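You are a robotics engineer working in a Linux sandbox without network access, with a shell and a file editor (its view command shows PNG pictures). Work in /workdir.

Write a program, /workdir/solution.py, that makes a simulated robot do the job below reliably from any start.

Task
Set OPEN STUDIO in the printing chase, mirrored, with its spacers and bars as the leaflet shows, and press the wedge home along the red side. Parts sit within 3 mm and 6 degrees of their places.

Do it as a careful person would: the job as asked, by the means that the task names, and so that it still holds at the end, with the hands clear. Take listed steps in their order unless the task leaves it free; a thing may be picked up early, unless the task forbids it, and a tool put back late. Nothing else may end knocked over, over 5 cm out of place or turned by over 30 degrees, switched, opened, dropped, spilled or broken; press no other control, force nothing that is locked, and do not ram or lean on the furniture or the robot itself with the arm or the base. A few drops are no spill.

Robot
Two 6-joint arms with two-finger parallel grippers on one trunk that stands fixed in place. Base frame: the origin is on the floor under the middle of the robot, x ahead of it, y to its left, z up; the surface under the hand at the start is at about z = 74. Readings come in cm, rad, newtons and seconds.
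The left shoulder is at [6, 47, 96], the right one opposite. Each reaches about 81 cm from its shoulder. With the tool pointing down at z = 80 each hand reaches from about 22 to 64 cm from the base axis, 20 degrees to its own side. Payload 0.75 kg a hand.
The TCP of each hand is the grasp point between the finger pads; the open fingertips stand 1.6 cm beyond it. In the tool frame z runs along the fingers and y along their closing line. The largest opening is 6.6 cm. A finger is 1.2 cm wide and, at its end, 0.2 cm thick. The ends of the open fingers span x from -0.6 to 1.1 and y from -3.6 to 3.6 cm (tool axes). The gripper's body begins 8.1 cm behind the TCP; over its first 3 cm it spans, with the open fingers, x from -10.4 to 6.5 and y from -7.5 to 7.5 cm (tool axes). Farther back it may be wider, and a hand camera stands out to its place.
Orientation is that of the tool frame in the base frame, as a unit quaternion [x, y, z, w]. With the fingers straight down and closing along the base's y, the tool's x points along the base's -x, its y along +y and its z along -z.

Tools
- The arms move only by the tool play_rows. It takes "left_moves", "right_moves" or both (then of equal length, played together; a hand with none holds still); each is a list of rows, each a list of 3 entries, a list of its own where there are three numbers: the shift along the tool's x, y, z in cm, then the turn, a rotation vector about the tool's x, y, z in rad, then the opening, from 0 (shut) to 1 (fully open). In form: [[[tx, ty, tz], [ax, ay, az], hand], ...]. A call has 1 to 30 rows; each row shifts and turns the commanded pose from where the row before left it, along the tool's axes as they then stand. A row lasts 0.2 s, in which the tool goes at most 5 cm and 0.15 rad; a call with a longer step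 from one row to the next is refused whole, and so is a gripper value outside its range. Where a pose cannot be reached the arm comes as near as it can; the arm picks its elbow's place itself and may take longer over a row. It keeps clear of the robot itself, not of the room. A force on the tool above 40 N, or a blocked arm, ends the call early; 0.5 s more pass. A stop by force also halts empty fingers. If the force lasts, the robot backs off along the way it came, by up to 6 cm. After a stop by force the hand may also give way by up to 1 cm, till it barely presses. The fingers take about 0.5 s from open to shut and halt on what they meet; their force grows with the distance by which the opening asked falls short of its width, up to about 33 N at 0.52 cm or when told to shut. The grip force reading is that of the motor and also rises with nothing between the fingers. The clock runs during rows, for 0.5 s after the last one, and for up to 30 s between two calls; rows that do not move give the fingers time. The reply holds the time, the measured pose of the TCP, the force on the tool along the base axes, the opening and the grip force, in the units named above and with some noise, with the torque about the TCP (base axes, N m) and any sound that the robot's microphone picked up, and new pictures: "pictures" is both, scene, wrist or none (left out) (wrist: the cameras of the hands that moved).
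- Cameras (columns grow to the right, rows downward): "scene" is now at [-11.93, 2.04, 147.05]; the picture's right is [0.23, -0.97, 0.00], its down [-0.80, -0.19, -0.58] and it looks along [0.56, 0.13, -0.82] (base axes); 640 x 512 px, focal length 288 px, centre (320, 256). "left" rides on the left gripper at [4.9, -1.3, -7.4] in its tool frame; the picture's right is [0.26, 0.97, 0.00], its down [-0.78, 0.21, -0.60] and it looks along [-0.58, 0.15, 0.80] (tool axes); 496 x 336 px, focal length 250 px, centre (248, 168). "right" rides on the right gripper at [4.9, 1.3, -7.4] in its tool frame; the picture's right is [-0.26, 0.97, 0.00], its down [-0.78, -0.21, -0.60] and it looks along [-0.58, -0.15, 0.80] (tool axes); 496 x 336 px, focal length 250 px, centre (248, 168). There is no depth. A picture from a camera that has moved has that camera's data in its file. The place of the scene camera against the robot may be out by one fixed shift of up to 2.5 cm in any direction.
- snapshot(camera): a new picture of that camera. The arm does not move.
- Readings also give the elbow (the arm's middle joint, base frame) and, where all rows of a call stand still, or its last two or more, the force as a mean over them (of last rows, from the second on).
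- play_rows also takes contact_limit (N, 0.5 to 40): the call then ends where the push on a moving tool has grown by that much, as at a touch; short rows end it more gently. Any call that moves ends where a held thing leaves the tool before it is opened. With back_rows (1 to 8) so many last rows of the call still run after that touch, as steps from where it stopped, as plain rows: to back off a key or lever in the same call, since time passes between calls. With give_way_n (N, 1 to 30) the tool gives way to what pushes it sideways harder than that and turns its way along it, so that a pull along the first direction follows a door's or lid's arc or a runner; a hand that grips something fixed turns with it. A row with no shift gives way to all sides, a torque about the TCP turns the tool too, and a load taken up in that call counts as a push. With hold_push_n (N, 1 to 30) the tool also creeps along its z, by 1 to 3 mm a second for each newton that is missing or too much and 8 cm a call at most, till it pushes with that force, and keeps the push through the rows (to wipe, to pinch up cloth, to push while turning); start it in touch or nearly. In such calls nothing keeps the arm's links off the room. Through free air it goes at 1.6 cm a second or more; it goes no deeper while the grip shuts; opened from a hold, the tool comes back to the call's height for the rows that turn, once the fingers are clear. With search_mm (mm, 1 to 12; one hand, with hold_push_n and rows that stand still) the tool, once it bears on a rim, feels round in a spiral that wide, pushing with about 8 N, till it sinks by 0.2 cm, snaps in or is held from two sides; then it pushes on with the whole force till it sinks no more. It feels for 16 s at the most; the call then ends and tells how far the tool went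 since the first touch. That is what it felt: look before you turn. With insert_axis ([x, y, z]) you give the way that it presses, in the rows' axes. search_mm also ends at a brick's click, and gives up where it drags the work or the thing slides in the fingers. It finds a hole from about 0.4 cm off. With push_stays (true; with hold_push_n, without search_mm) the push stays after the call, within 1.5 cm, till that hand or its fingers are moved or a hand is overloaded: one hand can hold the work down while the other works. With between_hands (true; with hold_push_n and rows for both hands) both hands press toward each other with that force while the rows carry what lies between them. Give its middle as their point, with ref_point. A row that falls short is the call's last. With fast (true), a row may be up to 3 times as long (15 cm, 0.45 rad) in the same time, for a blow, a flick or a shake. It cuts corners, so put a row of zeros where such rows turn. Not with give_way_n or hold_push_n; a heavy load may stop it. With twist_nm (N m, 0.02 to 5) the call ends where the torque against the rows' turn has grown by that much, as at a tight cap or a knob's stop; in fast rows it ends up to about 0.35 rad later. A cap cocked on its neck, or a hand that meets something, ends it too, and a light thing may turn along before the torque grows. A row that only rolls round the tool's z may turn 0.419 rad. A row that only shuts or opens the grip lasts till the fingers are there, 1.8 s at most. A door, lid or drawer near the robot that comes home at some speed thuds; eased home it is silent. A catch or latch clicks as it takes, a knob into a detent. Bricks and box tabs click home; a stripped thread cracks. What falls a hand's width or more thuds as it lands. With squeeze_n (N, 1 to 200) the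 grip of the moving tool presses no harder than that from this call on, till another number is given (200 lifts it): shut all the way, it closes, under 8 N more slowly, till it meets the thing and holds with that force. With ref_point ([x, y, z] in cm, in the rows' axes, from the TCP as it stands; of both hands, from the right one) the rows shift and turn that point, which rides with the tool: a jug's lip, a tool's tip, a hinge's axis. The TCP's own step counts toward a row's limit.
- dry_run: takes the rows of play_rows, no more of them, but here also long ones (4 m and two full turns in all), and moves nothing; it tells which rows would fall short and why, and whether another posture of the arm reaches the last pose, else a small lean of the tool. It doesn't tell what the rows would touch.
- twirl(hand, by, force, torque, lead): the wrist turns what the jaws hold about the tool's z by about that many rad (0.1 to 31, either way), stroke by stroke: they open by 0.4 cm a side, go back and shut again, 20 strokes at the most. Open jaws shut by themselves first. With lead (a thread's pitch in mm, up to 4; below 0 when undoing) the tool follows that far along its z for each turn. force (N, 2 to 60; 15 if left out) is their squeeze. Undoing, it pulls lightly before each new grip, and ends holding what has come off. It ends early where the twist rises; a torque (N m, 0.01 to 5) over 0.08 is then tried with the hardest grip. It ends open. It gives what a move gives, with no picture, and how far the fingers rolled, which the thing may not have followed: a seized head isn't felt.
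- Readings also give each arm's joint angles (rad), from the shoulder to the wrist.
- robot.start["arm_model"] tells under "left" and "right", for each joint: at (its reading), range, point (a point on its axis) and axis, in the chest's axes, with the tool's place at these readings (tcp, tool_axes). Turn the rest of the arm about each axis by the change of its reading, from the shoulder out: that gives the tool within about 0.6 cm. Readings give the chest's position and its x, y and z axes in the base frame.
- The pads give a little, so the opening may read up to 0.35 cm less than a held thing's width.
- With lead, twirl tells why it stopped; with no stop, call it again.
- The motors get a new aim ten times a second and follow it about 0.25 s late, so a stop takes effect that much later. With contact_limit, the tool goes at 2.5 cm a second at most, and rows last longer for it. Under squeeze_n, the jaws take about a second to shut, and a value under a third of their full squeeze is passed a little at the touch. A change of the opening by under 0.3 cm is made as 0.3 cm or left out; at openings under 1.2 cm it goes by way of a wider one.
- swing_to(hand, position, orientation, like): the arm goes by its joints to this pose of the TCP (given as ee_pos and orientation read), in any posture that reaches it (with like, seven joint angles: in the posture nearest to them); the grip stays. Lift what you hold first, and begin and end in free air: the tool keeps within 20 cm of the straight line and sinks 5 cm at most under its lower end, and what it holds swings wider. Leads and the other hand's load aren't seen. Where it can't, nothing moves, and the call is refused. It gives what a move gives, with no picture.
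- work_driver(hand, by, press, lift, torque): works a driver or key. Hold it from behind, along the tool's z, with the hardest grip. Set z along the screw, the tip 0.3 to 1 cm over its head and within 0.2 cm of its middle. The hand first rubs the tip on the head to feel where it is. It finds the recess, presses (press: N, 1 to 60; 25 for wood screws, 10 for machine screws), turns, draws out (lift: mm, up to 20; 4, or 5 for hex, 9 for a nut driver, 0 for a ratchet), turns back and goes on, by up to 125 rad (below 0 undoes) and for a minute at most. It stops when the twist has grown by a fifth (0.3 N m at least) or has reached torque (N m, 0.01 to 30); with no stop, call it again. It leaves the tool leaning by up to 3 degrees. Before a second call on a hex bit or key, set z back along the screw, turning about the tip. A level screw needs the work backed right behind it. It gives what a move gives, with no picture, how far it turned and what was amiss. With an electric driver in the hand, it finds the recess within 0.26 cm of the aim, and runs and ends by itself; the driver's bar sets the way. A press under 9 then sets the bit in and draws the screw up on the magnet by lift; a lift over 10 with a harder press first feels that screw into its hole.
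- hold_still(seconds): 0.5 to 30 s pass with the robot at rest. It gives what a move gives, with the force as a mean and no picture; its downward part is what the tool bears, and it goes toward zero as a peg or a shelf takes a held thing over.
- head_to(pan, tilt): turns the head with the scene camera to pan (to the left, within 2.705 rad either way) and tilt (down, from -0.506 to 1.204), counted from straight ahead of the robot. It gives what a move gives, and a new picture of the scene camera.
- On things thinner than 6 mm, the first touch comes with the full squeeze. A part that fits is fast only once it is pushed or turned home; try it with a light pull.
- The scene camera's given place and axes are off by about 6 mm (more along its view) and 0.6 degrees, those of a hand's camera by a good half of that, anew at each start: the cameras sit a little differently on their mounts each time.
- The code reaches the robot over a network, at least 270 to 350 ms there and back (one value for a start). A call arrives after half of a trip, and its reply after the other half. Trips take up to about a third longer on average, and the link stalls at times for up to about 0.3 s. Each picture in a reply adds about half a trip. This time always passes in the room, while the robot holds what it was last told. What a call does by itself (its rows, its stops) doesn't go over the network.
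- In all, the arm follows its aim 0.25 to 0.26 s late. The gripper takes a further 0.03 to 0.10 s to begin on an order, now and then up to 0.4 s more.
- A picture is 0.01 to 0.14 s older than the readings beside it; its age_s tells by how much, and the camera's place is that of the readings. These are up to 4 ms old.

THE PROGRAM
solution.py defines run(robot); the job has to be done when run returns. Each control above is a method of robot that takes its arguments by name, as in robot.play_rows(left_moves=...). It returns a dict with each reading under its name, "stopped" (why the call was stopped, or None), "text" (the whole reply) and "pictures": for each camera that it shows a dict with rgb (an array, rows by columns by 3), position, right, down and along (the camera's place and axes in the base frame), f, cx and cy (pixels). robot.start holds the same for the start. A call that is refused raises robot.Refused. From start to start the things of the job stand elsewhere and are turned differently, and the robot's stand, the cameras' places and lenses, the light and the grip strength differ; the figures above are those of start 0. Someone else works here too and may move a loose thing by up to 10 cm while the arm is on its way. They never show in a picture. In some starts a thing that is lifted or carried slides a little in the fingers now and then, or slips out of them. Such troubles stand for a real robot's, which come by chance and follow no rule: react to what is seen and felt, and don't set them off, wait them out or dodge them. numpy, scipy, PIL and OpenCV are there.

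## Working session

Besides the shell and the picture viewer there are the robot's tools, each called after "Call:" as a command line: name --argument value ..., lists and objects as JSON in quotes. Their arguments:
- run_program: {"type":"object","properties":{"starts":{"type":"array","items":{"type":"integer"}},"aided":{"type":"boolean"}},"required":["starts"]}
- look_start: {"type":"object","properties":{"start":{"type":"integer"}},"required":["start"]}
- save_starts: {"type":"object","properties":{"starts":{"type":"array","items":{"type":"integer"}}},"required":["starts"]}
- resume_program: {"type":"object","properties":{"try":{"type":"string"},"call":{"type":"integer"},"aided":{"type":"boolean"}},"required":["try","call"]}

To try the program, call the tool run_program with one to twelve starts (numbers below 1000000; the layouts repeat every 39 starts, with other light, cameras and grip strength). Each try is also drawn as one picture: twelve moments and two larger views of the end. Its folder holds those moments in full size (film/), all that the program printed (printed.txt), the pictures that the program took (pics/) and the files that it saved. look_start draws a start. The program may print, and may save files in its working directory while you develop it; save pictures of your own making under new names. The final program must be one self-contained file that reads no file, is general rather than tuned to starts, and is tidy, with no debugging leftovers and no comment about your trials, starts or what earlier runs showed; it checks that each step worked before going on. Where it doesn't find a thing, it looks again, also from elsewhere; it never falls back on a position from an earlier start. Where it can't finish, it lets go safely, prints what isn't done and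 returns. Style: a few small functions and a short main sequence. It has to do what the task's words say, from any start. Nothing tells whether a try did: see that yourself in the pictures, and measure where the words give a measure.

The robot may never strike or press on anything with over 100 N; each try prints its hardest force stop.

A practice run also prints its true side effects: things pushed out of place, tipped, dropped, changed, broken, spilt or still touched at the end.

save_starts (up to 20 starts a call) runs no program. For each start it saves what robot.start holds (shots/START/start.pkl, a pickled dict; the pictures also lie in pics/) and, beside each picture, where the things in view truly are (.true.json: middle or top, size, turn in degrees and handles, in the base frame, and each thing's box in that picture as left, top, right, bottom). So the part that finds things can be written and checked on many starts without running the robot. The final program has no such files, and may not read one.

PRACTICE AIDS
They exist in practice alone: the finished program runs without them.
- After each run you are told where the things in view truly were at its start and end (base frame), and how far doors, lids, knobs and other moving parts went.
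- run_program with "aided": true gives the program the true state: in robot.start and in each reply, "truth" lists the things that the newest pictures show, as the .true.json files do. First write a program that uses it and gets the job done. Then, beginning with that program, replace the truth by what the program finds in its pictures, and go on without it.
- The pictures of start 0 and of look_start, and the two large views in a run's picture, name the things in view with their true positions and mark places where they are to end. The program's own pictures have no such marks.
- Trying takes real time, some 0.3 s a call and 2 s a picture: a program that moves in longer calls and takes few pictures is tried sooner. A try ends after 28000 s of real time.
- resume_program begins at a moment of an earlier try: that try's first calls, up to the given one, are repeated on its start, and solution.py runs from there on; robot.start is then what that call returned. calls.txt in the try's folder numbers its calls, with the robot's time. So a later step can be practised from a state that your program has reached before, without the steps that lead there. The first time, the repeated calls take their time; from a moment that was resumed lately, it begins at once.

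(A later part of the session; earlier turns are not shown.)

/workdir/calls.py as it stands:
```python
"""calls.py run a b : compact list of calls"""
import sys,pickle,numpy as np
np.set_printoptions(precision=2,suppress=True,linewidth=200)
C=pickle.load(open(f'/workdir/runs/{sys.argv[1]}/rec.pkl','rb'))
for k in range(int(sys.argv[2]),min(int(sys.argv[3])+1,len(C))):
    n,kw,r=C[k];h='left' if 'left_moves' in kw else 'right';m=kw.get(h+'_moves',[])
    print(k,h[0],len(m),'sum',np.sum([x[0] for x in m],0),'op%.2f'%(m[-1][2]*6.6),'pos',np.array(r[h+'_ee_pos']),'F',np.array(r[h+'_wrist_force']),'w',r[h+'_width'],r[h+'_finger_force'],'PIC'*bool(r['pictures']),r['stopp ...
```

```bash
cd /workdir && grep '!' runs/047_start172/log.txt | cut -c1-220 | sed -n 1,140p
```

```text
  57 !chase (57.99,6.80,74.78 y-91.5 t0.1) (40.98,6.81,74.79 y-91.5 t0.1)
  57 !stage P#5 (43.87,17.88,75.14 y179.1 t0.0) left 0.29 (42.98,20.81,75.25 y179.1 t0.0)
  78 !chase (57.90,6.79,74.78 y-91.6 t0.1) (40.98,6.81,74.79 y-91.5 t0.1)
 107 !chase (41.11,6.92,74.78 y-91.0 t0.1) (40.98,6.81,74.79 y-91.5 t0.1)
 123 !gauge spacer#20 1.65 1.80
 132 !gauge spacer#16 1.75 1.80
 162 !examine spacer#16 0.96 0.86 [-0.1   0.02  0.22  0.02  0.17  0.  ]
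 162 !set spacer#16 right 3.78 [-0.19 -0.27  0.02 -0.    0.   -0.03] True true(-0.1,-0.4,0.0 y-2 t0) ch[40.7, 7.6]-90
 184 !examine O#4 0.82 0.85 [ 0.02 -0.01  0.11 -0.01  0.01  0.  ]
 184 !set O#4 left 0.90 [-0.16 -0.15  0.08  0.   -0.    0.  ] True true(-0.2,-0.2,0.1 y0 t0) ch[40.7, 7.6]-90
 206 !examine P#5 0.87 0.88 [-0.01  0.02  0.1  -0.    0.   -0.  ]
 206 !set P#5 left 0.50 [-0.14 -0.08  0.08  0.   -0.    0.  ] True true(-0.1,-0.2,0.1 y0 t0) ch[40.7, 7.6]-90
 234 !examine E#6 0.84 0.84 [ 0.   -0.01  0.09 -0.01  0.   -0.  ]
 234 !set E#6 left 2.96 [-0.17 -0.13  0.07  0.   -0.    0.01] True true(-0.1,-0.2,0.1 y0 t0) ch[40.7, 7.6]-90
 256 !examine N#12 0.86 0.87 [ 0.02  0.    0.09 -0.   -0.03  0.  ]
 256 !set N#12 left 0.30 [-0.15 -0.09  0.08  0.   -0.   -0.  ] True true(-0.1,-0.1,0.1 y0 t0) ch[40.7, 7.6]-90
 256 !stage spacer#20 (47.45,-6.39,74.88 y-157.0 t90.0) right 2.86 (35.98,-7.19,75.11 y76.0 t11.5)
 285 !gauge spacer#20 1.75 1.80
 313 !examine spacer#20 0.98 0.84 [ 0.08 -0.02  0.28 -0.02 -0.17 -0.01]
 313 !set spacer#20 left 2.64 [-0.14 -0.05  0.   -0.   -0.    0.  ] True true(-0.1,-0.2,0.0 y0 t0) ch[40.7, 7.6]-90
 345 !examine bar#19 0.89 0.89 [ 0.03  0.01  0.07 -0.01 -0.02  0.  ]
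 345 !set bar#19 right 3.38 [ 0.03 -1.43  0.05  0.    0.    0.01] True true(0.0,-1.4,0.0 y0 t90) ch[40.7, 7.6]-90
 360 !pushed bar#19 [ 0.1  -0.08 -0.    0.   -0.    0.  ] True true(0.1,-0.1,0.0 y0 t90) ch[40.7, 7.6]-90
 387 !examine S#11 0.85 0.82 [ 0.02 -0.12  0.16 -0.1  -0.01 -0.01]
 387 !set S#11 left 1.85 [-0.31 -0.21  0.06  0.   -0.   -0.01] True true(-0.2,-0.3,0.1 y-1 t0) ch[40.7, 7.6]-90
 406 !examine T#9 0.81 0.88 [ 0.03 -0.07  0.11 -0.06 -0.05 -0.01]
 406 !set T#9 left 3.18 [-0.21 -0.15  0.05  0.   -0.    0.  ] True true(-0.2,-0.2,0.1 y0 t0) ch[40.7, 7.6]-90
 437 !examine U#8 0.79 0.80 [ 0.02 -0.    0.14 -0.   -0.02  0.  ]
 437 !set U#8 left 1.35 [-0.14 -0.43  0.07  0.    0.   -0.01] True true(-0.1,-0.4,0.1 y0 t0) ch[40.8, 7.6]-90
 468 !examine D#14 0.86 0.86 [ 0.03  0.01  0.09  0.   -0.01  0.  ]
 468 !set D#14 left 1.35 [-0.24 -0.15  0.08 -0.   -0.    0.02] True true(-0.2,-0.2,0.1 y1 t0) ch[40.8, 7.6]-90
 468 !stage I#13 (71.65,33.83,75.15 y11.3 t0.0) left 5.15 (60.48,45.31,75.25 y101.3 t0.0)
 506 !cut short stopped in row 1 (left hand): the force on the tool passed its limit at 40 N (the readings are from after the stop); the commanded pose is now the measured one []
 511 !resync [-0.01 -0.02 -0.   -0.    0.01  0.  ]
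 513 !examine I#13 0.40 0.69 [-0.06 -0.46  0.27 -0.43  0.01  0.01]
 513 !set I#13 left 2.15 [ 0.3  -0.75  0.28 -0.   -0.43  0.01] True true(-0.2,-0.8,0.1 y0 t0) ch[40.9, 7.5]-90
 513 !earlier I#13 0 [ 0.3  -0.75  0.28 -0.   -0.43  0.01]
 545 !examine I#13 0.85 0.84 [ 0.01 -0.04  0.06 -0.04  0.01 -0.  ]
 545 !set I#13 left 3.77 [ 0.25 -0.72  0.06 -0.   -0.   -0.  ] True true(0.2,-0.8,0.1 y0 t0) ch[40.9, 7.5]-90
 573 !trouble the left hand has met something 
 596 !trouble the left hand has met something 
 621 !trouble the left hand has met something 
 645 !trouble the left hand has met something 
 668 !trouble the left hand has met something 
 692 !trouble the left hand has met something 
 717 !trouble the left hand has met something 
 740 !trouble the left hand has met something 
 765 !trouble the left hand has met something 
 792 !trouble the left hand has met something 
 818 !trouble the left hand has met something 
 849 !examine O#7 0.82 0.83 [ 0.01  0.08  0.14  0.05 -0.    0.  ]
 849 !set O#7 left 1.35 [-0.14 -0.18  0.08  0.    0.    0.  ] True true(-0.1,-0.1,0.1 y1 t0) ch[40.9, 7.5]-91
 849 !stage bar#17 (64.00,-11.77,75.63 y89.7 t0.2) right 5.81 (60.48,-24.69,74.95 y-0.3 t0.0)
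 869 !stage bar#17 (60.75,-24.70,74.86 y-0.8 t1.0) right 1.24 (56.98,-28.19,74.95 y-0.8 t0.0)
 884 !stage bar#17 (56.98,-28.30,74.89 y-1.2 t0.5) right 1.12 (56.98,-35.19,74.95 y-91.2 t0.0)
 906 !stage bar#17 (56.78,-35.23,74.86 y-91.5 t0.7) right 1.10 (49.98,-35.19,74.95 y88.5 t0.0)
 925 !stage bar#17 (49.79,-35.47,74.81 y88.3 t2.1) right 1.05 (46.48,-31.69,74.95 y-1.7 t0.0)
 941 !stage bar#17 (46.44,-31.46,74.80 y-1.9 t1.5) right 1.03 (42.98,-35.19,74.95 y-46.9 t0.0)
 958 !stage bar#17 (42.92,-35.13,74.89 y-47.3 t1.7) right 1.09 (49.98,-35.19,74.95 y132.7 t0.0)
 976 !stage bar#17 (49.89,-35.11,74.82 y132.9 t1.4) right 1.10 (42.98,-35.19,74.95 y-2.1 t0.0)
 991 !stage bar#17 (42.98,-35.23,74.81 y-2.7 t2.4) right 1.07 (49.98,-35.19,74.95 y-92.7 t0.0)
1005 !stage bar#17 (49.95,-35.19,74.87 y-92.9 t2.1) right 1.07 (42.98,-35.19,74.95 y-47.9 t0.0)
1022 !stage bar#17 (42.93,-35.22,74.82 y-48.2 t2.3) right 1.02 (46.48,-31.69,74.95 y176.8 t0.0)
1037 !stage bar#17 (46.55,-31.80,74.87 y177.5 t1.7) right 1.08 (53.48,-31.69,74.95 y-92.5 t0.0)
1054 !stage bar#17 (53.52,-31.84,74.91 y-93.0 t2.2) right 1.03 (56.98,-28.19,74.95 y177.1 t0.0)
1072 !stage bar#17 (57.21,-28.24,74.88 y177.1 t2.5) right 1.01 (53.48,-31.69,74.95 y87.1 t0.0)
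1088 !stage bar#17 (53.50,-31.71,74.82 y86.8 t2.2) right 1.09 (46.48,-31.69,74.95 y41.8 t0.0)
1102 !stage bar#17 (46.40,-31.75,74.83 y41.5 t0.5) right 1.04 (39.48,-31.69,74.95 y131.5 t0.0)
1121 !stage bar#17 (39.48,-31.76,74.83 y131.9 t1.0) right 1.10 (46.48,-31.69,74.95 y176.9 t0.0)
1137 !stage bar#17 (46.62,-31.76,74.90 y177.3 t1.7) right 1.04 (42.98,-35.19,74.95 y-47.7 t0.0)
1157 !stage bar#17 (42.97,-35.21,74.87 y-47.4 t1.3) right 1.06 (49.98,-35.19,74.95 y-92.4 t0.0)
1174 !stage bar#17 (50.01,-35.23,74.87 y-92.5 t1.8) right 1.06 (56.98,-35.19,74.95 y42.5 t0.0)
1189 !stage bar#17 (56.90,-35.21,74.85 y42.6 t1.4) right 1.07 (49.98,-35.19,74.95 y-92.4 t0.0)
1203 !stage bar#17 (50.18,-35.38,74.88 y-92.3 t1.5) right 1.01 (46.48,-31.69,74.95 y42.7 t0.0)
1224 !stage bar#17 (46.48,-31.62,74.82 y42.8 t1.6) right 0.98 (42.98,-35.19,74.95 y-47.2 t0.0)
1240 !stage bar#17 (43.26,-35.23,74.89 y-47.6 t1.9) right 1.01 (39.48,-31.69,74.95 y-47.6 t0.0)
1257 !failed Traceback (most recent call last):
1259 !chase (41.49,6.85,74.83 y-91.1 t0.1) (57.48,6.81,74.79 y-91.5 t0.1)
1288 !chase (57.42,6.46,74.79 y-91.0 t0.1) (57.48,6.81,74.79 y-91.5 t0.1)
```

View /workdir/runs/047_start172/film.png

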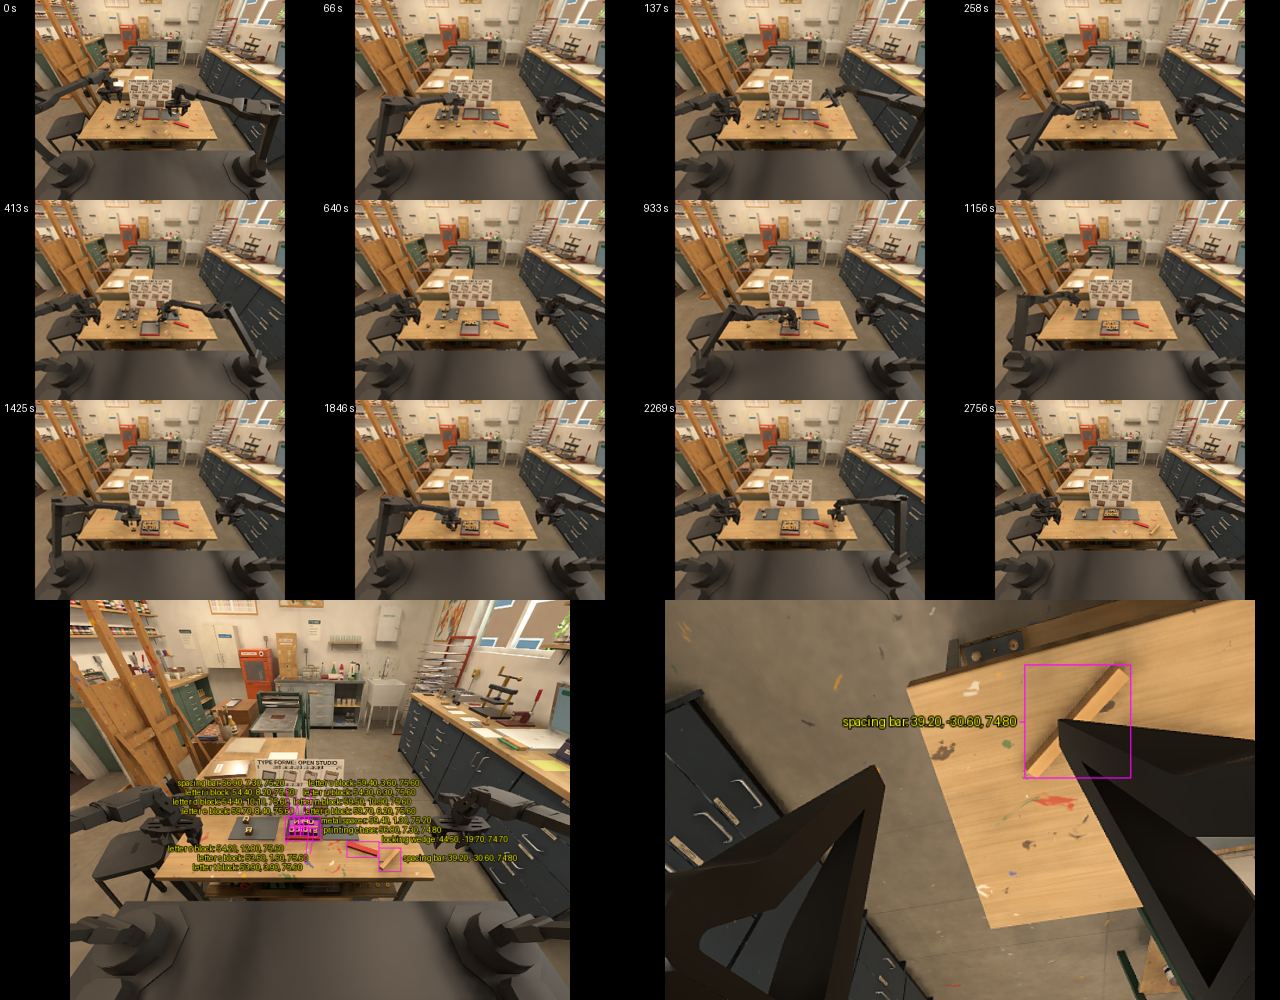

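```bash
cd /workdir && python3 calls.py 047_start172 490 575 | cut -c1-200; awk '$1>=490 && $1<=600' runs/047_start172/log.txt | cut -c1-220 | head -80; ls runs/047_start172/pics | sed -n 70,120p | tr '\n' ' '
```

```text
490 l 4 sum [ 0.68 -0.03  1.97] op6.00 pos [58.74 46.28 78.  ] F [-9.7 -1.4  2.5] w 6.0 0.0    
491 l 4 sum [0.54 0.02 1.36] op6.00 pos [58.81 46.22 76.5 ] F [-7.  -1.   1.9] w 6.0 0.0    
492 l 2 sum [ 0. -0.  0.] op0.00 pos [58.86 46.21 76.45] F [-6.   0.   1.4] w 3.27 33.0    {'squeeze_n': 200}
493 l 4 sum [-2.12  0.44 -4.42] op0.00 pos [58.86 46.19 79.83] F [-0.8 -0.4 -3.9] w 3.27 33.2    
494 l 26 sum [-28.22 -24.34  17.15] op0.00 pos [38.02 12.15 79.4 ] F [ 1.7 -1.4  2.7] w 3.27 33.3    
495 l 1 sum [0 0 0] op0.00 pos [38.01 12.16 79.35] F [ 0.5 -0.8  3.1] w 3.27 33.1 PIC   
496 l 2 sum [-0.48  0.58 -0.14] op0.00 pos [38.09 11.92 79.23] F [-5.1  3.9  1.5] w 3.27 33.1    
497 l 2 sum [-0.58  0.08 -0.84] op0.00 pos [38.31 12.1  79.33] F [ 0.8  0.  -3.6] w 3.27 33.3    
498 l 2 sum [ 0.32 -0.27  0.47] op0.00 pos [38.21 12.13 79.37] F [-1.7  2.1 -0.5] w 3.27 32.9    
499 l 5 sum [ 1.73 -0.28  2.59] op0.00 pos [38.2  11.81 77.04] F [ 0.6 -2.6  2. ] w 3.27 32.9    
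500 l 2 sum [-0.72  0.22 -0.47] op0.00 pos [38.15 11.86 76.99] F [ 0.6 -0.5 -1.3] w 3.27 33.2    
501 l 2 sum [-0.37  0.19 -0.55] op0.00 pos [38.08 12.05 76.96] F [ 0.5 -0.8 -4.4] w 3.27 32.7    
502 l 2 sum [ 0.32 -0.07  0.53] op0.00 pos [38.19 11.92 77.04] F [-2.5  0.9  0.8] w 3.27 32.8    
503 l 3 sum [-0.6   0.09  0.91] op0.00 pos [38.56 11.36 76.81] F [-4.8  5.6  2.3] w 3.27 33.6    
504 l 3 sum [ 0.08 -0.    0.49] op0.00 pos [38.61 11.29 76.82] F [-9.1 11.  12.8] w 3.27 33.0    
505 l 3 sum [ 0.25  0.52 -1.43] op0.00 pos [38.56 11.34 76.83] F [ 2.4 -4.8 -2. ] w 3.27 32.9    
506 l 2 sum [0. 0. 0.] op3.97 pos [38.28 11.3  76.83] F [-2.5  1.1 -0.1] w 3.7 0.1  stopped in row 1 (left hand): the force on the tool passed its limit at 40 N (the readings are from after the stop);
507 l 4 sum [-3.04  0.82 -4.61] op3.97 pos [38.58 11.18 81.3 ] F [-0.5  0.6 -4.1] w 3.98 0.1    
508 l 4 sum [-1.84  0.35 -3.07] op6.60 pos [38.82 11.01 84.78] F [-0.3  0.  -3. ] w 6.58 0.0    
509 l 1 sum [0 0 0] op6.60 pos [38.84 11.01 84.81] F [ 0.1  1.5 -4.8] w 6.58 0.1 PIC   
510 l 30 sum [ 0.78 -1.88  4.85] op6.60 pos [37.48 10.71 81.22] F [-2.   4.4  1.2] w 6.58 0.1    
511 l 6 sum [-1.08  0.46 -0.45] op6.60 pos [38.47 10.09 81.87] F [-3.7  8.3  1.7] w 6.58 0.0    
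512 l 3 sum [ 0.88 -0.87  1.1 ] op6.60 pos [38.01 10.04 80.79] F [0.6 0.9 1.5] w 6.58 0.1    
513 l 1 sum [0 0 0] op6.60 pos [37.91 10.08 80.66] F [-0.4  1.3  1.4] w 6.58 0.0 PIC   
514 l 23 sum [-1.96  2.09 -0.63] op6.60 pos [39.44 12.59 81.22] F [ 6.5 -6.8 -2.9] w 6.58 0.0    
515 l 1 sum [0 0 0] op6.60 pos [39.43 12.61 81.23] F [ 5.5 -7.  -2.5] w 6.58 0.2 PIC   
516 l 18 sum [ 2.55 -0.18  1.83] op6.00 pos [40.   10.73 79.78] F [-6.6  9.7  1.4] w 5.97 0.0    
517 l 4 sum [0.76 0.03 1.34] op6.00 pos [39.99 10.63 78.34] F [-5.6  8.5  2.4] w 5.97 0.0    
518 l 2 sum [-0.43  0.05 -0.1 ] op6.00 pos [40.02 10.61 78.19] F [ 4.5 -7.9  0.9] w 5.97 0.0    
519 l 2 sum [ 0.09 -0.22 -0.35] op6.00 pos [40.03 10.58 78.38] F [-3.3  4.4 -0.7] w 5.97 0.0    
520 l 2 sum [-0.06  0.13  0.22] op6.00 pos [40.02 10.54 78.32] F [ 4.4 -6.1 -0.3] w 5.97 0.0    
521 l 2 sum [-0.    0.02  0.04] op6.00 pos [40.02 10.55 78.31] F [ 1.9 -3.5 -0.9] w 5.97 0.0    
522 l 2 sum [-0.05  0.03  0.01] op6.00 pos [40.03 10.54 78.24] F [ 4.5 -5.7 -1.1] w 5.97 0.1    
523 l 2 sum [0. 0. 0.] op0.00 pos [39.9  10.65 78.22] F [-0.4  2.2  0.9] w 3.3 33.0    {'squeeze_n': 200}
524 l 4 sum [-1.28 -0.26 -4.17] op0.00 pos [39.82 10.81 81.46] F [-0.5  0.6 -4.3] w 3.3 33.0    
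525 l 30 sum [-0.3   0.41 -0.35] op0.00 pos [38.15 10.62 82.82] F [ 6.  -7.5 -2.7] w 3.3 32.8    
526 l 27 sum [2.62 0.3  3.64] op0.00 pos [38.44 11.72 79.84] F [ 0.8 -1.4  2.6] w 3.3 32.7    
527 l 1 sum [0 0 0] op0.00 pos [38.39 11.76 79.67] F [-1.4 -1.   1.7] w 3.3 33.6 PIC   
528 l 2 sum [-0.09  0.07  0.27] op0.00 pos [38.49 11.55 79.5 ] F [ 0.5 -1.6  2. ] w 3.3 33.0    
529 l 2 sum [-1.01  0.42 -1.26] op0.00 pos [38.59 11.55 79.78] F [ 3.8 -2.4 -4.5] w 3.3 33.2    
530 l 2 sum [ 0.3  -0.16  0.48] op0.00 pos [38.52 11.58 79.81] F [-2.1  2.  -0.8] w 3.3 33.0    
531 l 2 sum [ 0.15 -0.07  0.37] op0.00 pos [38.64 11.49 79.84] F [ 2.  -0.7  1.1] w 3.3 33.2    
532 l 2 sum [ 0.   -0.02  0.05] op0.00 pos [38.56 11.47 79.84] F [-1.6  0.4  1. ] w 3.3 33.0    
533 l 2 sum [ 0.04 -0.04  0.03] op0.00 pos [38.54 11.45 79.84] F [-1.3  0.5  1.7] w 3.3 33.1    
534 l 5 sum [ 1.04 -0.51  2.63] op0.00 pos [38.35 11.37 77.4 ] F [ 0.9 -0.8  3.9] w 3.3 33.3    
535 l 2 sum [-0.39  0.67 -0.7 ] op0.00 pos [38.43 11.4  77.32] F [-0.4  0.5  1.9] w 3.3 32.8    
536 l 3 sum [-0.58 -0.03  0.8 ] op0.00 pos [38.53 11.11 77.27] F [-6.7  8.8  8.7] w 3.3 32.6    
537 l 3 sum [-0.01  0.07  0.5 ] op0.00 pos [38.66 10.79 77.24] F [-9.2 10.3 15.2] w 3.3 32.8    
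538 l 3 sum [ 0.16  0.31 -1.49] op0.00 pos [38.67 10.84 77.25] F [ 4.8 -5.4 -4. ] w 3.3 32.6    
539 l 2 sum [ 0. -0.  0.] op4.00 pos [38.68 10.97 77.17] F [ 4.8 -4.8 -3.5] w 4.0 0.1    
540 l 4 sum [-1.86  0.27 -3.45] op4.00 pos [38.62 11.09 80.61] F [-0.7  0.5 -4.6] w 4.0 0.0    
541 l 4 sum [-0.84 -0.05 -2.32] op6.60 pos [38.68 11.15 83.02] F [-0.7  1.  -4.4] w 6.6 0.1    
542 l 1 sum [0 0 0] op6.60 pos [38.69 11.13 83.06] F [-0.7  0.7 -4.3] w 6.6 0.0 PIC   
543 l 30 sum [-0.35 -1.62  3.69] op6.60 pos [38.07  9.92 80.46] F [-3.   7.5  2.4] w 6.6 0.0    
544 l 1 sum [-0.18  0.02 -0.12] op6.60 pos [38.14  9.79 80.59] F [-3.2  7.2  1.2] w 6.6 0.1    
545 l 1 sum [0 0 0] op6.60 pos [38.15  9.78 80.55] F [-3.9  6.8  1.2] w 6.6 0.0 PIC   
546 l 30 sum [-26.16  10.5    6.02] op6.60 pos [60.55 31.05 82.74] F [-13.3   4.6   0.1] w 6.6 0.1    
547 l 2 sum [-1.19 -0.16  2.02] op6.60 pos [61.13 32.12 81.46] F [ 2.3 -0.7  3. ] w 6.6 0.1    
548 l 1 sum [0 0 0] op6.60 pos [61.11 32.14 81.32] F [ 2.3 -0.4  2.3] w 6.6 0.2 PIC   
549 l 4 sum [0.18 0.08 1.99] op6.00 pos [61.07 32.09 79.38] F [ 0.9 -0.7  1.8] w 6.0 0.0    
550 l 2 sum [ 0.11 -0.35 -1.18] op6.00 pos [61.03 32.2  79.65] F [-11.2   3.9   0.3] w 6.0 0.0    
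551 l 2 sum [-0.    0.07  0.25] op6.00 pos [61.15 32.15 79.66] F [ 2.5 -1.   0.5] w 6.0 0.1    
552 l 2 sum [-0.02  0.05  0.09] op6.00 pos [61.21 32.15 79.64] F [ 6.2 -0.4  0.7] w 6.0 0.0    
553 l 2 sum [-0.04  0.12  0.05] op6.00 pos [61.05 32.26 79.54] F [1.4 0.2 0.2] w 6.0 0.0    
554 l 2 sum [ 0.02 -0.03  0.06] op6.00 pos [60.96 32.26 79.56] F [-7.4  2.3  2.3] w 6.0 0.0    
555 l 4 sum [-0.01  0.22  2.44] op6.00 pos [60.9  32.21 77.59] F [ 3.  -2.   1.4] w 6.0 0.1    
556 l 2 sum [ 0.16 -0.62 -1.41] op6.00 pos [61.04 32.36 77.76] F [-7.6  2.9 -1.2] w 6.0 0.1    
557 l 2 sum [ 0. -0.  0.] op0.00 pos [61.27 32.27 78.1 ] F [-1.2  0.1 -0.6] w 3.27 32.8    {'squeeze_n': 200}
558 l 4 sum [ 0.03 -0.47 -4.64] op0.00 pos [61.22 32.25 81.41] F [-0.3  0.9 -4.6] w 3.27 32.5    
559 l 30 sum [17.86 -7.88 -1.25] op0.00 pos [45.61 15.84 81.75] F [ 8.4 -6.3 -2.8] w 3.27 32.6    
560 l 9 sum [ 0.02 -6.54  2.85] op0.00 pos [39.85 13.66 79.76] F [-2.   0.3  1.2] w 3.27 32.8    
561 l 1 sum [0 0 0] op0.00 pos [39.79 13.71 79.68] F [-1.7  1.2  2.6] w 3.27 33.2 PIC   
562 l 3 sum [-0.71  0.08 -0.36] op0.00 pos [39.73 13.27 79.77] F [-6.3  6.3  0.6] w 3.27 33.3    
563 l 2 sum [ 0.04  0.41 -0.71] op0.00 pos [39.78 13.29 79.79] F [-3.7  2.8 -0.6] w 3.27 33.3    
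564 l 2 sum [-0.12  0.05 -0.04] op0.00 pos [39.83 13.22 79.83] F [-0.7  1.4 -1.5] w 3.27 32.8    
565 l 2 sum [-0.   -0.   -0.07] op0.00 pos [39.85 13.19 79.85] F [-2.2  2.7 -1.5] w 3.27 33.2    
566 l 2 sum [ 0.01  0.07 -0.05] op0.00 pos [39.86 13.17 79.92] F [-3.6  3.3 -2. ] w 3.27 33.1    
567 l 2 sum [-0.07  0.07 -0.01] op0.00 pos [40.07 12.93 80.  ] F [ 0.8 -0.8  0.1] w 3.27 33.3    
568 l 3 sum [ 0.52 -0.54  2.1 ] op0.00 pos [40.06 12.94 79.64] F [-2.2  2.4 12. ] w 3.27 32.9    
569 l 2 sum [-0.34  0.03 -0.1 ] op0.00 pos [40.11 12.92 79.64] F [-0.6  1.3 12.9] w 3.27 33.6    
570 l 2 sum [ 0.07 -0.1   0.14] op0.00 pos [40.15 12.85 79.62] F [ 0.2 -0.6 13.7] w 3.27 32.7    
571 l 2 sum [ 0.05 -0.08  0.15] op0.00 pos [40.16 12.83 79.62] F [-3.1  2.6 13. ] w 3.27 32.8    
572 l 2 sum [ 0.04 -0.07  0.14] op0.00 pos [40.17 12.83 79.62] F [-3.2  2.8 14.5] w 3.27 33.1    
573 l 2 sum [ 0.04 -0.06  0.13] op0.00 pos [40.17 12.82 79.61] F [-2.   2.9 15.2] w 3.27 32.7    
574 l 21 sum [ 4.17 -5.62 -2.64] op0.00 pos [38.69 21.52 80.77] F [ 5.4 -4.9 -3.1] w 3.27 33.2    
575 l 1 sum [0 0 0] op0.00 pos [38.65 21.57 80.75] F [ 4.3 -5.3 -3.1] w 3.27 33.0 PIC   
 490 settled 0.12
 491 settled 0.11
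 492 take I#13 3.40 3.27 (0.39,-0.18,2.00 y0.1 t149.9)
 495 load I#13 [s0.74 n66 (39.54,11.08,78.16 y89.1 t0.2)] [-0.08  0.01 -0.03 -0.   -0.    0.  ]
 495 absorb N#12 [s0.97 n73 (45.64,10.40,75.55 y-90.7 t0.2)] 0.99 0.87
 495 track N#12 [s0.97 n73 (45.64,10.40,75.55 y-90.7 t0.2)] 0.99 0.62
 495 absorb spacer#20 [s0.93 n64 (45.68,12.67,75.17 y89.4 t0.4)] 0.97 2.28
 495 track spacer#20 [s0.93 n64 (45.68,12.67,75.17 y89.4 t0.4)] 0.97 0.62
 495 absorb bar#19 [s0.97 n51 (43.02,6.78,75.25 y-90.5 t0.7)] 0.92 3.92
 495 track bar#19 [s0.97 n51 (43.02,6.78,75.25 y-90.5 t0.7)] 0.92 0.75
 495 absorb S#11 [s0.90 n32 (40.23,1.12,75.63 y89.0 t0.0)] 0.83 1.84
 495 track S#11 [s0.90 n32 (40.23,1.12,75.63 y89.0 t0.0)] 0.83 0.62
 495 absorb T#9 [s0.79 n30 (40.34,3.36,75.61 y-90.7 t0.2)] 0.94 0.92
 495 track T#9 [s0.79 n30 (40.34,3.36,75.61 y-90.7 t0.2)] 0.94 0.50
 495 absorb wedge#18 [s0.79 n62 (44.65,-20.53,74.29 y70.1 t109.2)] 0.89 75.65
 495 track wedge#18 [s0.79 n62 (44.65,-20.53,74.29 y70.1 t109.2)] 0.89 1.00
 495 absorb chase#0 [s0.75 n91 (41.40,6.87,74.84 y-90.5 t0.1)] 0.62 1.64
 495 track chase#0 [s0.75 n91 (41.40,6.87,74.84 y-90.5 t0.1)] 0.62 0.12
 498 settled 0.08
 502 settled 0.09
 503 pushed (-3.44,-1.41,0.79 y-179.7 t0.2) [-4.8, 5.6, 2.3]
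 504 pushed (-3.35,-1.31,0.82 y179.9 t0.3) [-9.1, 11.0, 12.8]
 505 eased (-3.35,-1.29,0.93 y179.4 t0.7) [2.4, -4.8, -2.0]
 506 !cut short stopped in row 1 (left hand): the force on the tool passed its limit at 40 N (the readings are from after the stop); the commanded pose is now the measured one []
 509 absorb U#8 [s0.90 n62 (40.18,5.73,75.61 y-91.0 t0.1)] 1.05 0.66
 509 track U#8 [s0.90 n62 (40.18,5.73,75.61 y-91.0 t0.1)] 1.05 0.88
 509 absorb N#12 [s0.88 n71 (45.75,10.35,75.62 y-91.3 t0.2)] 1.03 1.92
 509 track N#12 [s0.88 n71 (45.75,10.35,75.62 y-91.3 t0.2)] 1.03 0.38
 509 absorb D#14 [s0.87 n74 (40.46,8.34,75.64 y-90.6 t0.1)] 1.02 4.89
 509 track D#14 [s0.87 n74 (40.46,8.34,75.64 y-90.6 t0.1)] 1.02 0.62
 509 absorb chase#0 [s0.94 n85 (41.52,6.87,74.82 y-90.8 t0.0)] 0.85 2.25
 509 track chase#0 [s0.94 n85 (41.52,6.87,74.82 y-90.8 t0.0)] 0.85 0.38
 509 absorb E#6 [s0.87 n54 (45.68,7.90,75.60 y-90.8 t0.1)] 1.02 0.09
 509 track E#6 [s0.87 n54 (45.68,7.90,75.60 y-90.8 t0.1)] 1.02 0.62
 509 absorb S#11 [s0.94 n38 (40.31,1.11,75.61 y88.5 t0.0)] 1.00 0.35
 509 track S#11 [s0.94 n38 (40.31,1.11,75.61 y88.5 t0.0)] 1.00 0.50
 509 absorb P#5 [s0.90 n40 (45.64,5.65,75.61 y-91.0 t0.2)] 1.05 0.37
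 509 track P#5 [s0.90 n40 (45.64,5.65,75.61 y-91.0 t0.2)] 1.05 0.62
 509 absorb bar#19 [s0.99 n39 (43.12,6.79,75.25 y-90.7 t0.5)] 1.00 1.17
 509 track bar#19 [s0.99 n39 (43.12,6.79,75.25 y-90.7 t0.5)] 1.00 0.38
 509 absorb T#9 [s0.83 n35 (40.38,3.36,75.61 y-91.4 t0.2)] 0.98 2.04
 509 track T#9 [s0.83 n35 (40.38,3.36,75.61 y-91.4 t0.2)] 0.98 0.50
 509 absorb O#4 [s0.77 n42 (45.61,3.07,75.60 y89.2 t0.0)] 0.92 0.68
 509 track O#4 [s0.77 n42 (45.61,3.07,75.60 y89.2 t0.0)] 0.92 0.62
 509 absorb wedge#18 [s0.50 n52 (44.79,-20.88,74.28 y69.5 t108.8)] 0.67 0.90
 509 track wedge#18 [s0.50 n52 (44.79,-20.88,74.28 y69.5 t108.8)] 0.67 1.00
 509 absorb bar board#15 [s0.94 n97 (57.78,-11.61,74.38 y89.5 t0.1)] 0.90 0.53
 509 track bar board#15 [s0.94 n97 (57.78,-11.61,74.38 y89.5 t0.1)] 0.90 0.62
 509 track bar#17 [s0.97 n14 (64.10,-11.67,75.64 y89.8 t0.2)] 0.00 0.50
 511 !resync [-0.01 -0.02 -0.   -0.    0.01  0.  ]
 513 absorb O#4 [s1.00 n37 (45.67,2.99,75.61 y88.9 t0.0)] 1.02 1.07
 513 track O#4 [s1.00 n37 (45.67,2.99,75.61 y88.9 t0.0)] 1.02 0.62
 513 absorb D#14 [s0.86 n87 (40.46,8.33,75.61 y-90.8 t0.0)] 1.01 0.39
 513 track D#14 [s0.86 n87 (40.46,8.33,75.61 y-90.8 t0.0)] 1.01 1.00
 513 absorb bar#17 [s1.00 n31 (64.07,-11.73,75.71 y89.7 t0.4)] 0.99 3.57
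 513 track bar#17 [s1.00 n31 (64.07,-11.73,75.71 y89.7 t0.4)] 0.99 0.50
 513 absorb T#9 [s1.00 n28 (40.36,3.34,75.60 y-91.4 t0.2)] 1.08 0.18
 513 track T#9 [s1.00 n28 (40.36,3.34,75.60 y-91.4 t0.2)] 1.08 0.50
 513 absorb bar#19 [s0.92 n47 (43.10,6.78,75.27 y-91.1 t0.5)] 0.96 3.08
 513 track bar#19 [s0.92 n47 (43.10,6.78,75.27 y-91.1 t0.5)] 0.96 0.62
 513 absorb U#8 [s0.85 n66 (40.12,5.77,75.61 y-91.2 t0.0)] 0.98 0.14
 513 track U#8 [s0.85 n66 (40.12,5.77,75.61 y-91.2 t0.0)] 0.98 0.62
 513 absorb chase#0 [s0.80 n99 (41.46,6.84,74.83 y-90.9 t0.0)] 0.74 1.14
 513 track chase#0 [s0.80 n99 (41.46,6.84,74.83 y-90.9 t0.0)] 0.74 0.00
 513 absorb I#13 [s0.81 n70 (39.99,10.33,75.57 y89.0 t0.1)] 0.96 1.35
 513 track I#13 [s0.81 n70 (39.99,10.33,75.57 y89.0 t0.1)] 0.96 1.00
 513 absorb E#6 [s0.83 n44 (45.66,7.87,75.60 y-91.0 t0.1)] 0.98 0.05
 513 track E#6 [s0.83 n44 (45.66,7.87,75.60 y-91.0 t0.1)] 0.98 0.62
 513 absorb P#5 [s0.87 n34 (45.61,5.62,75.61 y-91.3 t0.2)] 1.02 0.82
 513 track P#5 [s0.87 n34 (45.61,5.62,75.61 y-91.3 t0.2)] 1.02 0.62
 513 absorb N#12 [s0.80 n51 (45.69,10.33,75.61 y-91.4 t0.2)] 0.86 0.42
 513 track N#12 [s0.80 n51 (45.69,10.33,75.61 y-91.4 t0.2)] 0.86 0.75
 513 absorb spacer#16 [s1.00 n17 (45.55,0.78,75.24 y-91.1 t0.2)] 0.81 0.03
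 513 track spacer#16 [s1.00 n17 (45.55,0.78,75.24 y-91.1 t0.2)] 0.81 0.50
 513 absorb letter board#2 [s0.98 n31 (58.16,30.42,74.32 y89.4 t0.1)] 0.86 6.51
 513 track letter board#2 [s0.98 n31 (58.16,30.42,74.32 y89.4 t0.1)] 0.86 0.25
 513 absorb bar board#15 [s0.95 n69 (57.77,-11.66,74.36 y89.6 t0.1)] 0.73 5.46
 513 track bar board#15 [s0.95 n69 (57.77,-11.66,74.36 y89.6 t0.1)] 0.73 0.50
 513 !examine I#13 0.40 0.69 [-0.06 -0.46  0.27 -0.43  0.01  0.01]
 513 !set I#13 left 2.15 [ 0.3  -0.75  0.28 -0.   -0.43  0.01] True true(-0.2,-0.8,0.1 y0 t0) ch[40.9, 7.5]-90
1016_right.png 1022_right.json 1022_right.png 1024_right.json 1024_right.png 102_left.json 102_left.png 1034_right.json 1034_right.png 1040_right.json 1040_right.png 1042_right.json 1042_right.png 1049_right.json 1049_right.png 1056_right.json 1056_right.png 1058_right.json 1058_right.png 105_left.json 105_left.png 1064_right.json 1064_right.png 1070_right.json 1070_right.png 1072_right.json 1072_right.png 1081_right.json 1081_right.png 1087_right.json 1087_right.png 1089_right.json 1089_right.png 1096_right.json 1096_right.png 1102_right.json 1102_right.png 1104_right.json 1104_right.png 1114_right.json 1114_right.png 1120_right.json 1120_right.png 1122_right.json 1122_right.png 1132_right.json 1132_right.png 1138_right.json 1138_right.png 1140_right.json 1140_right.png 
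```

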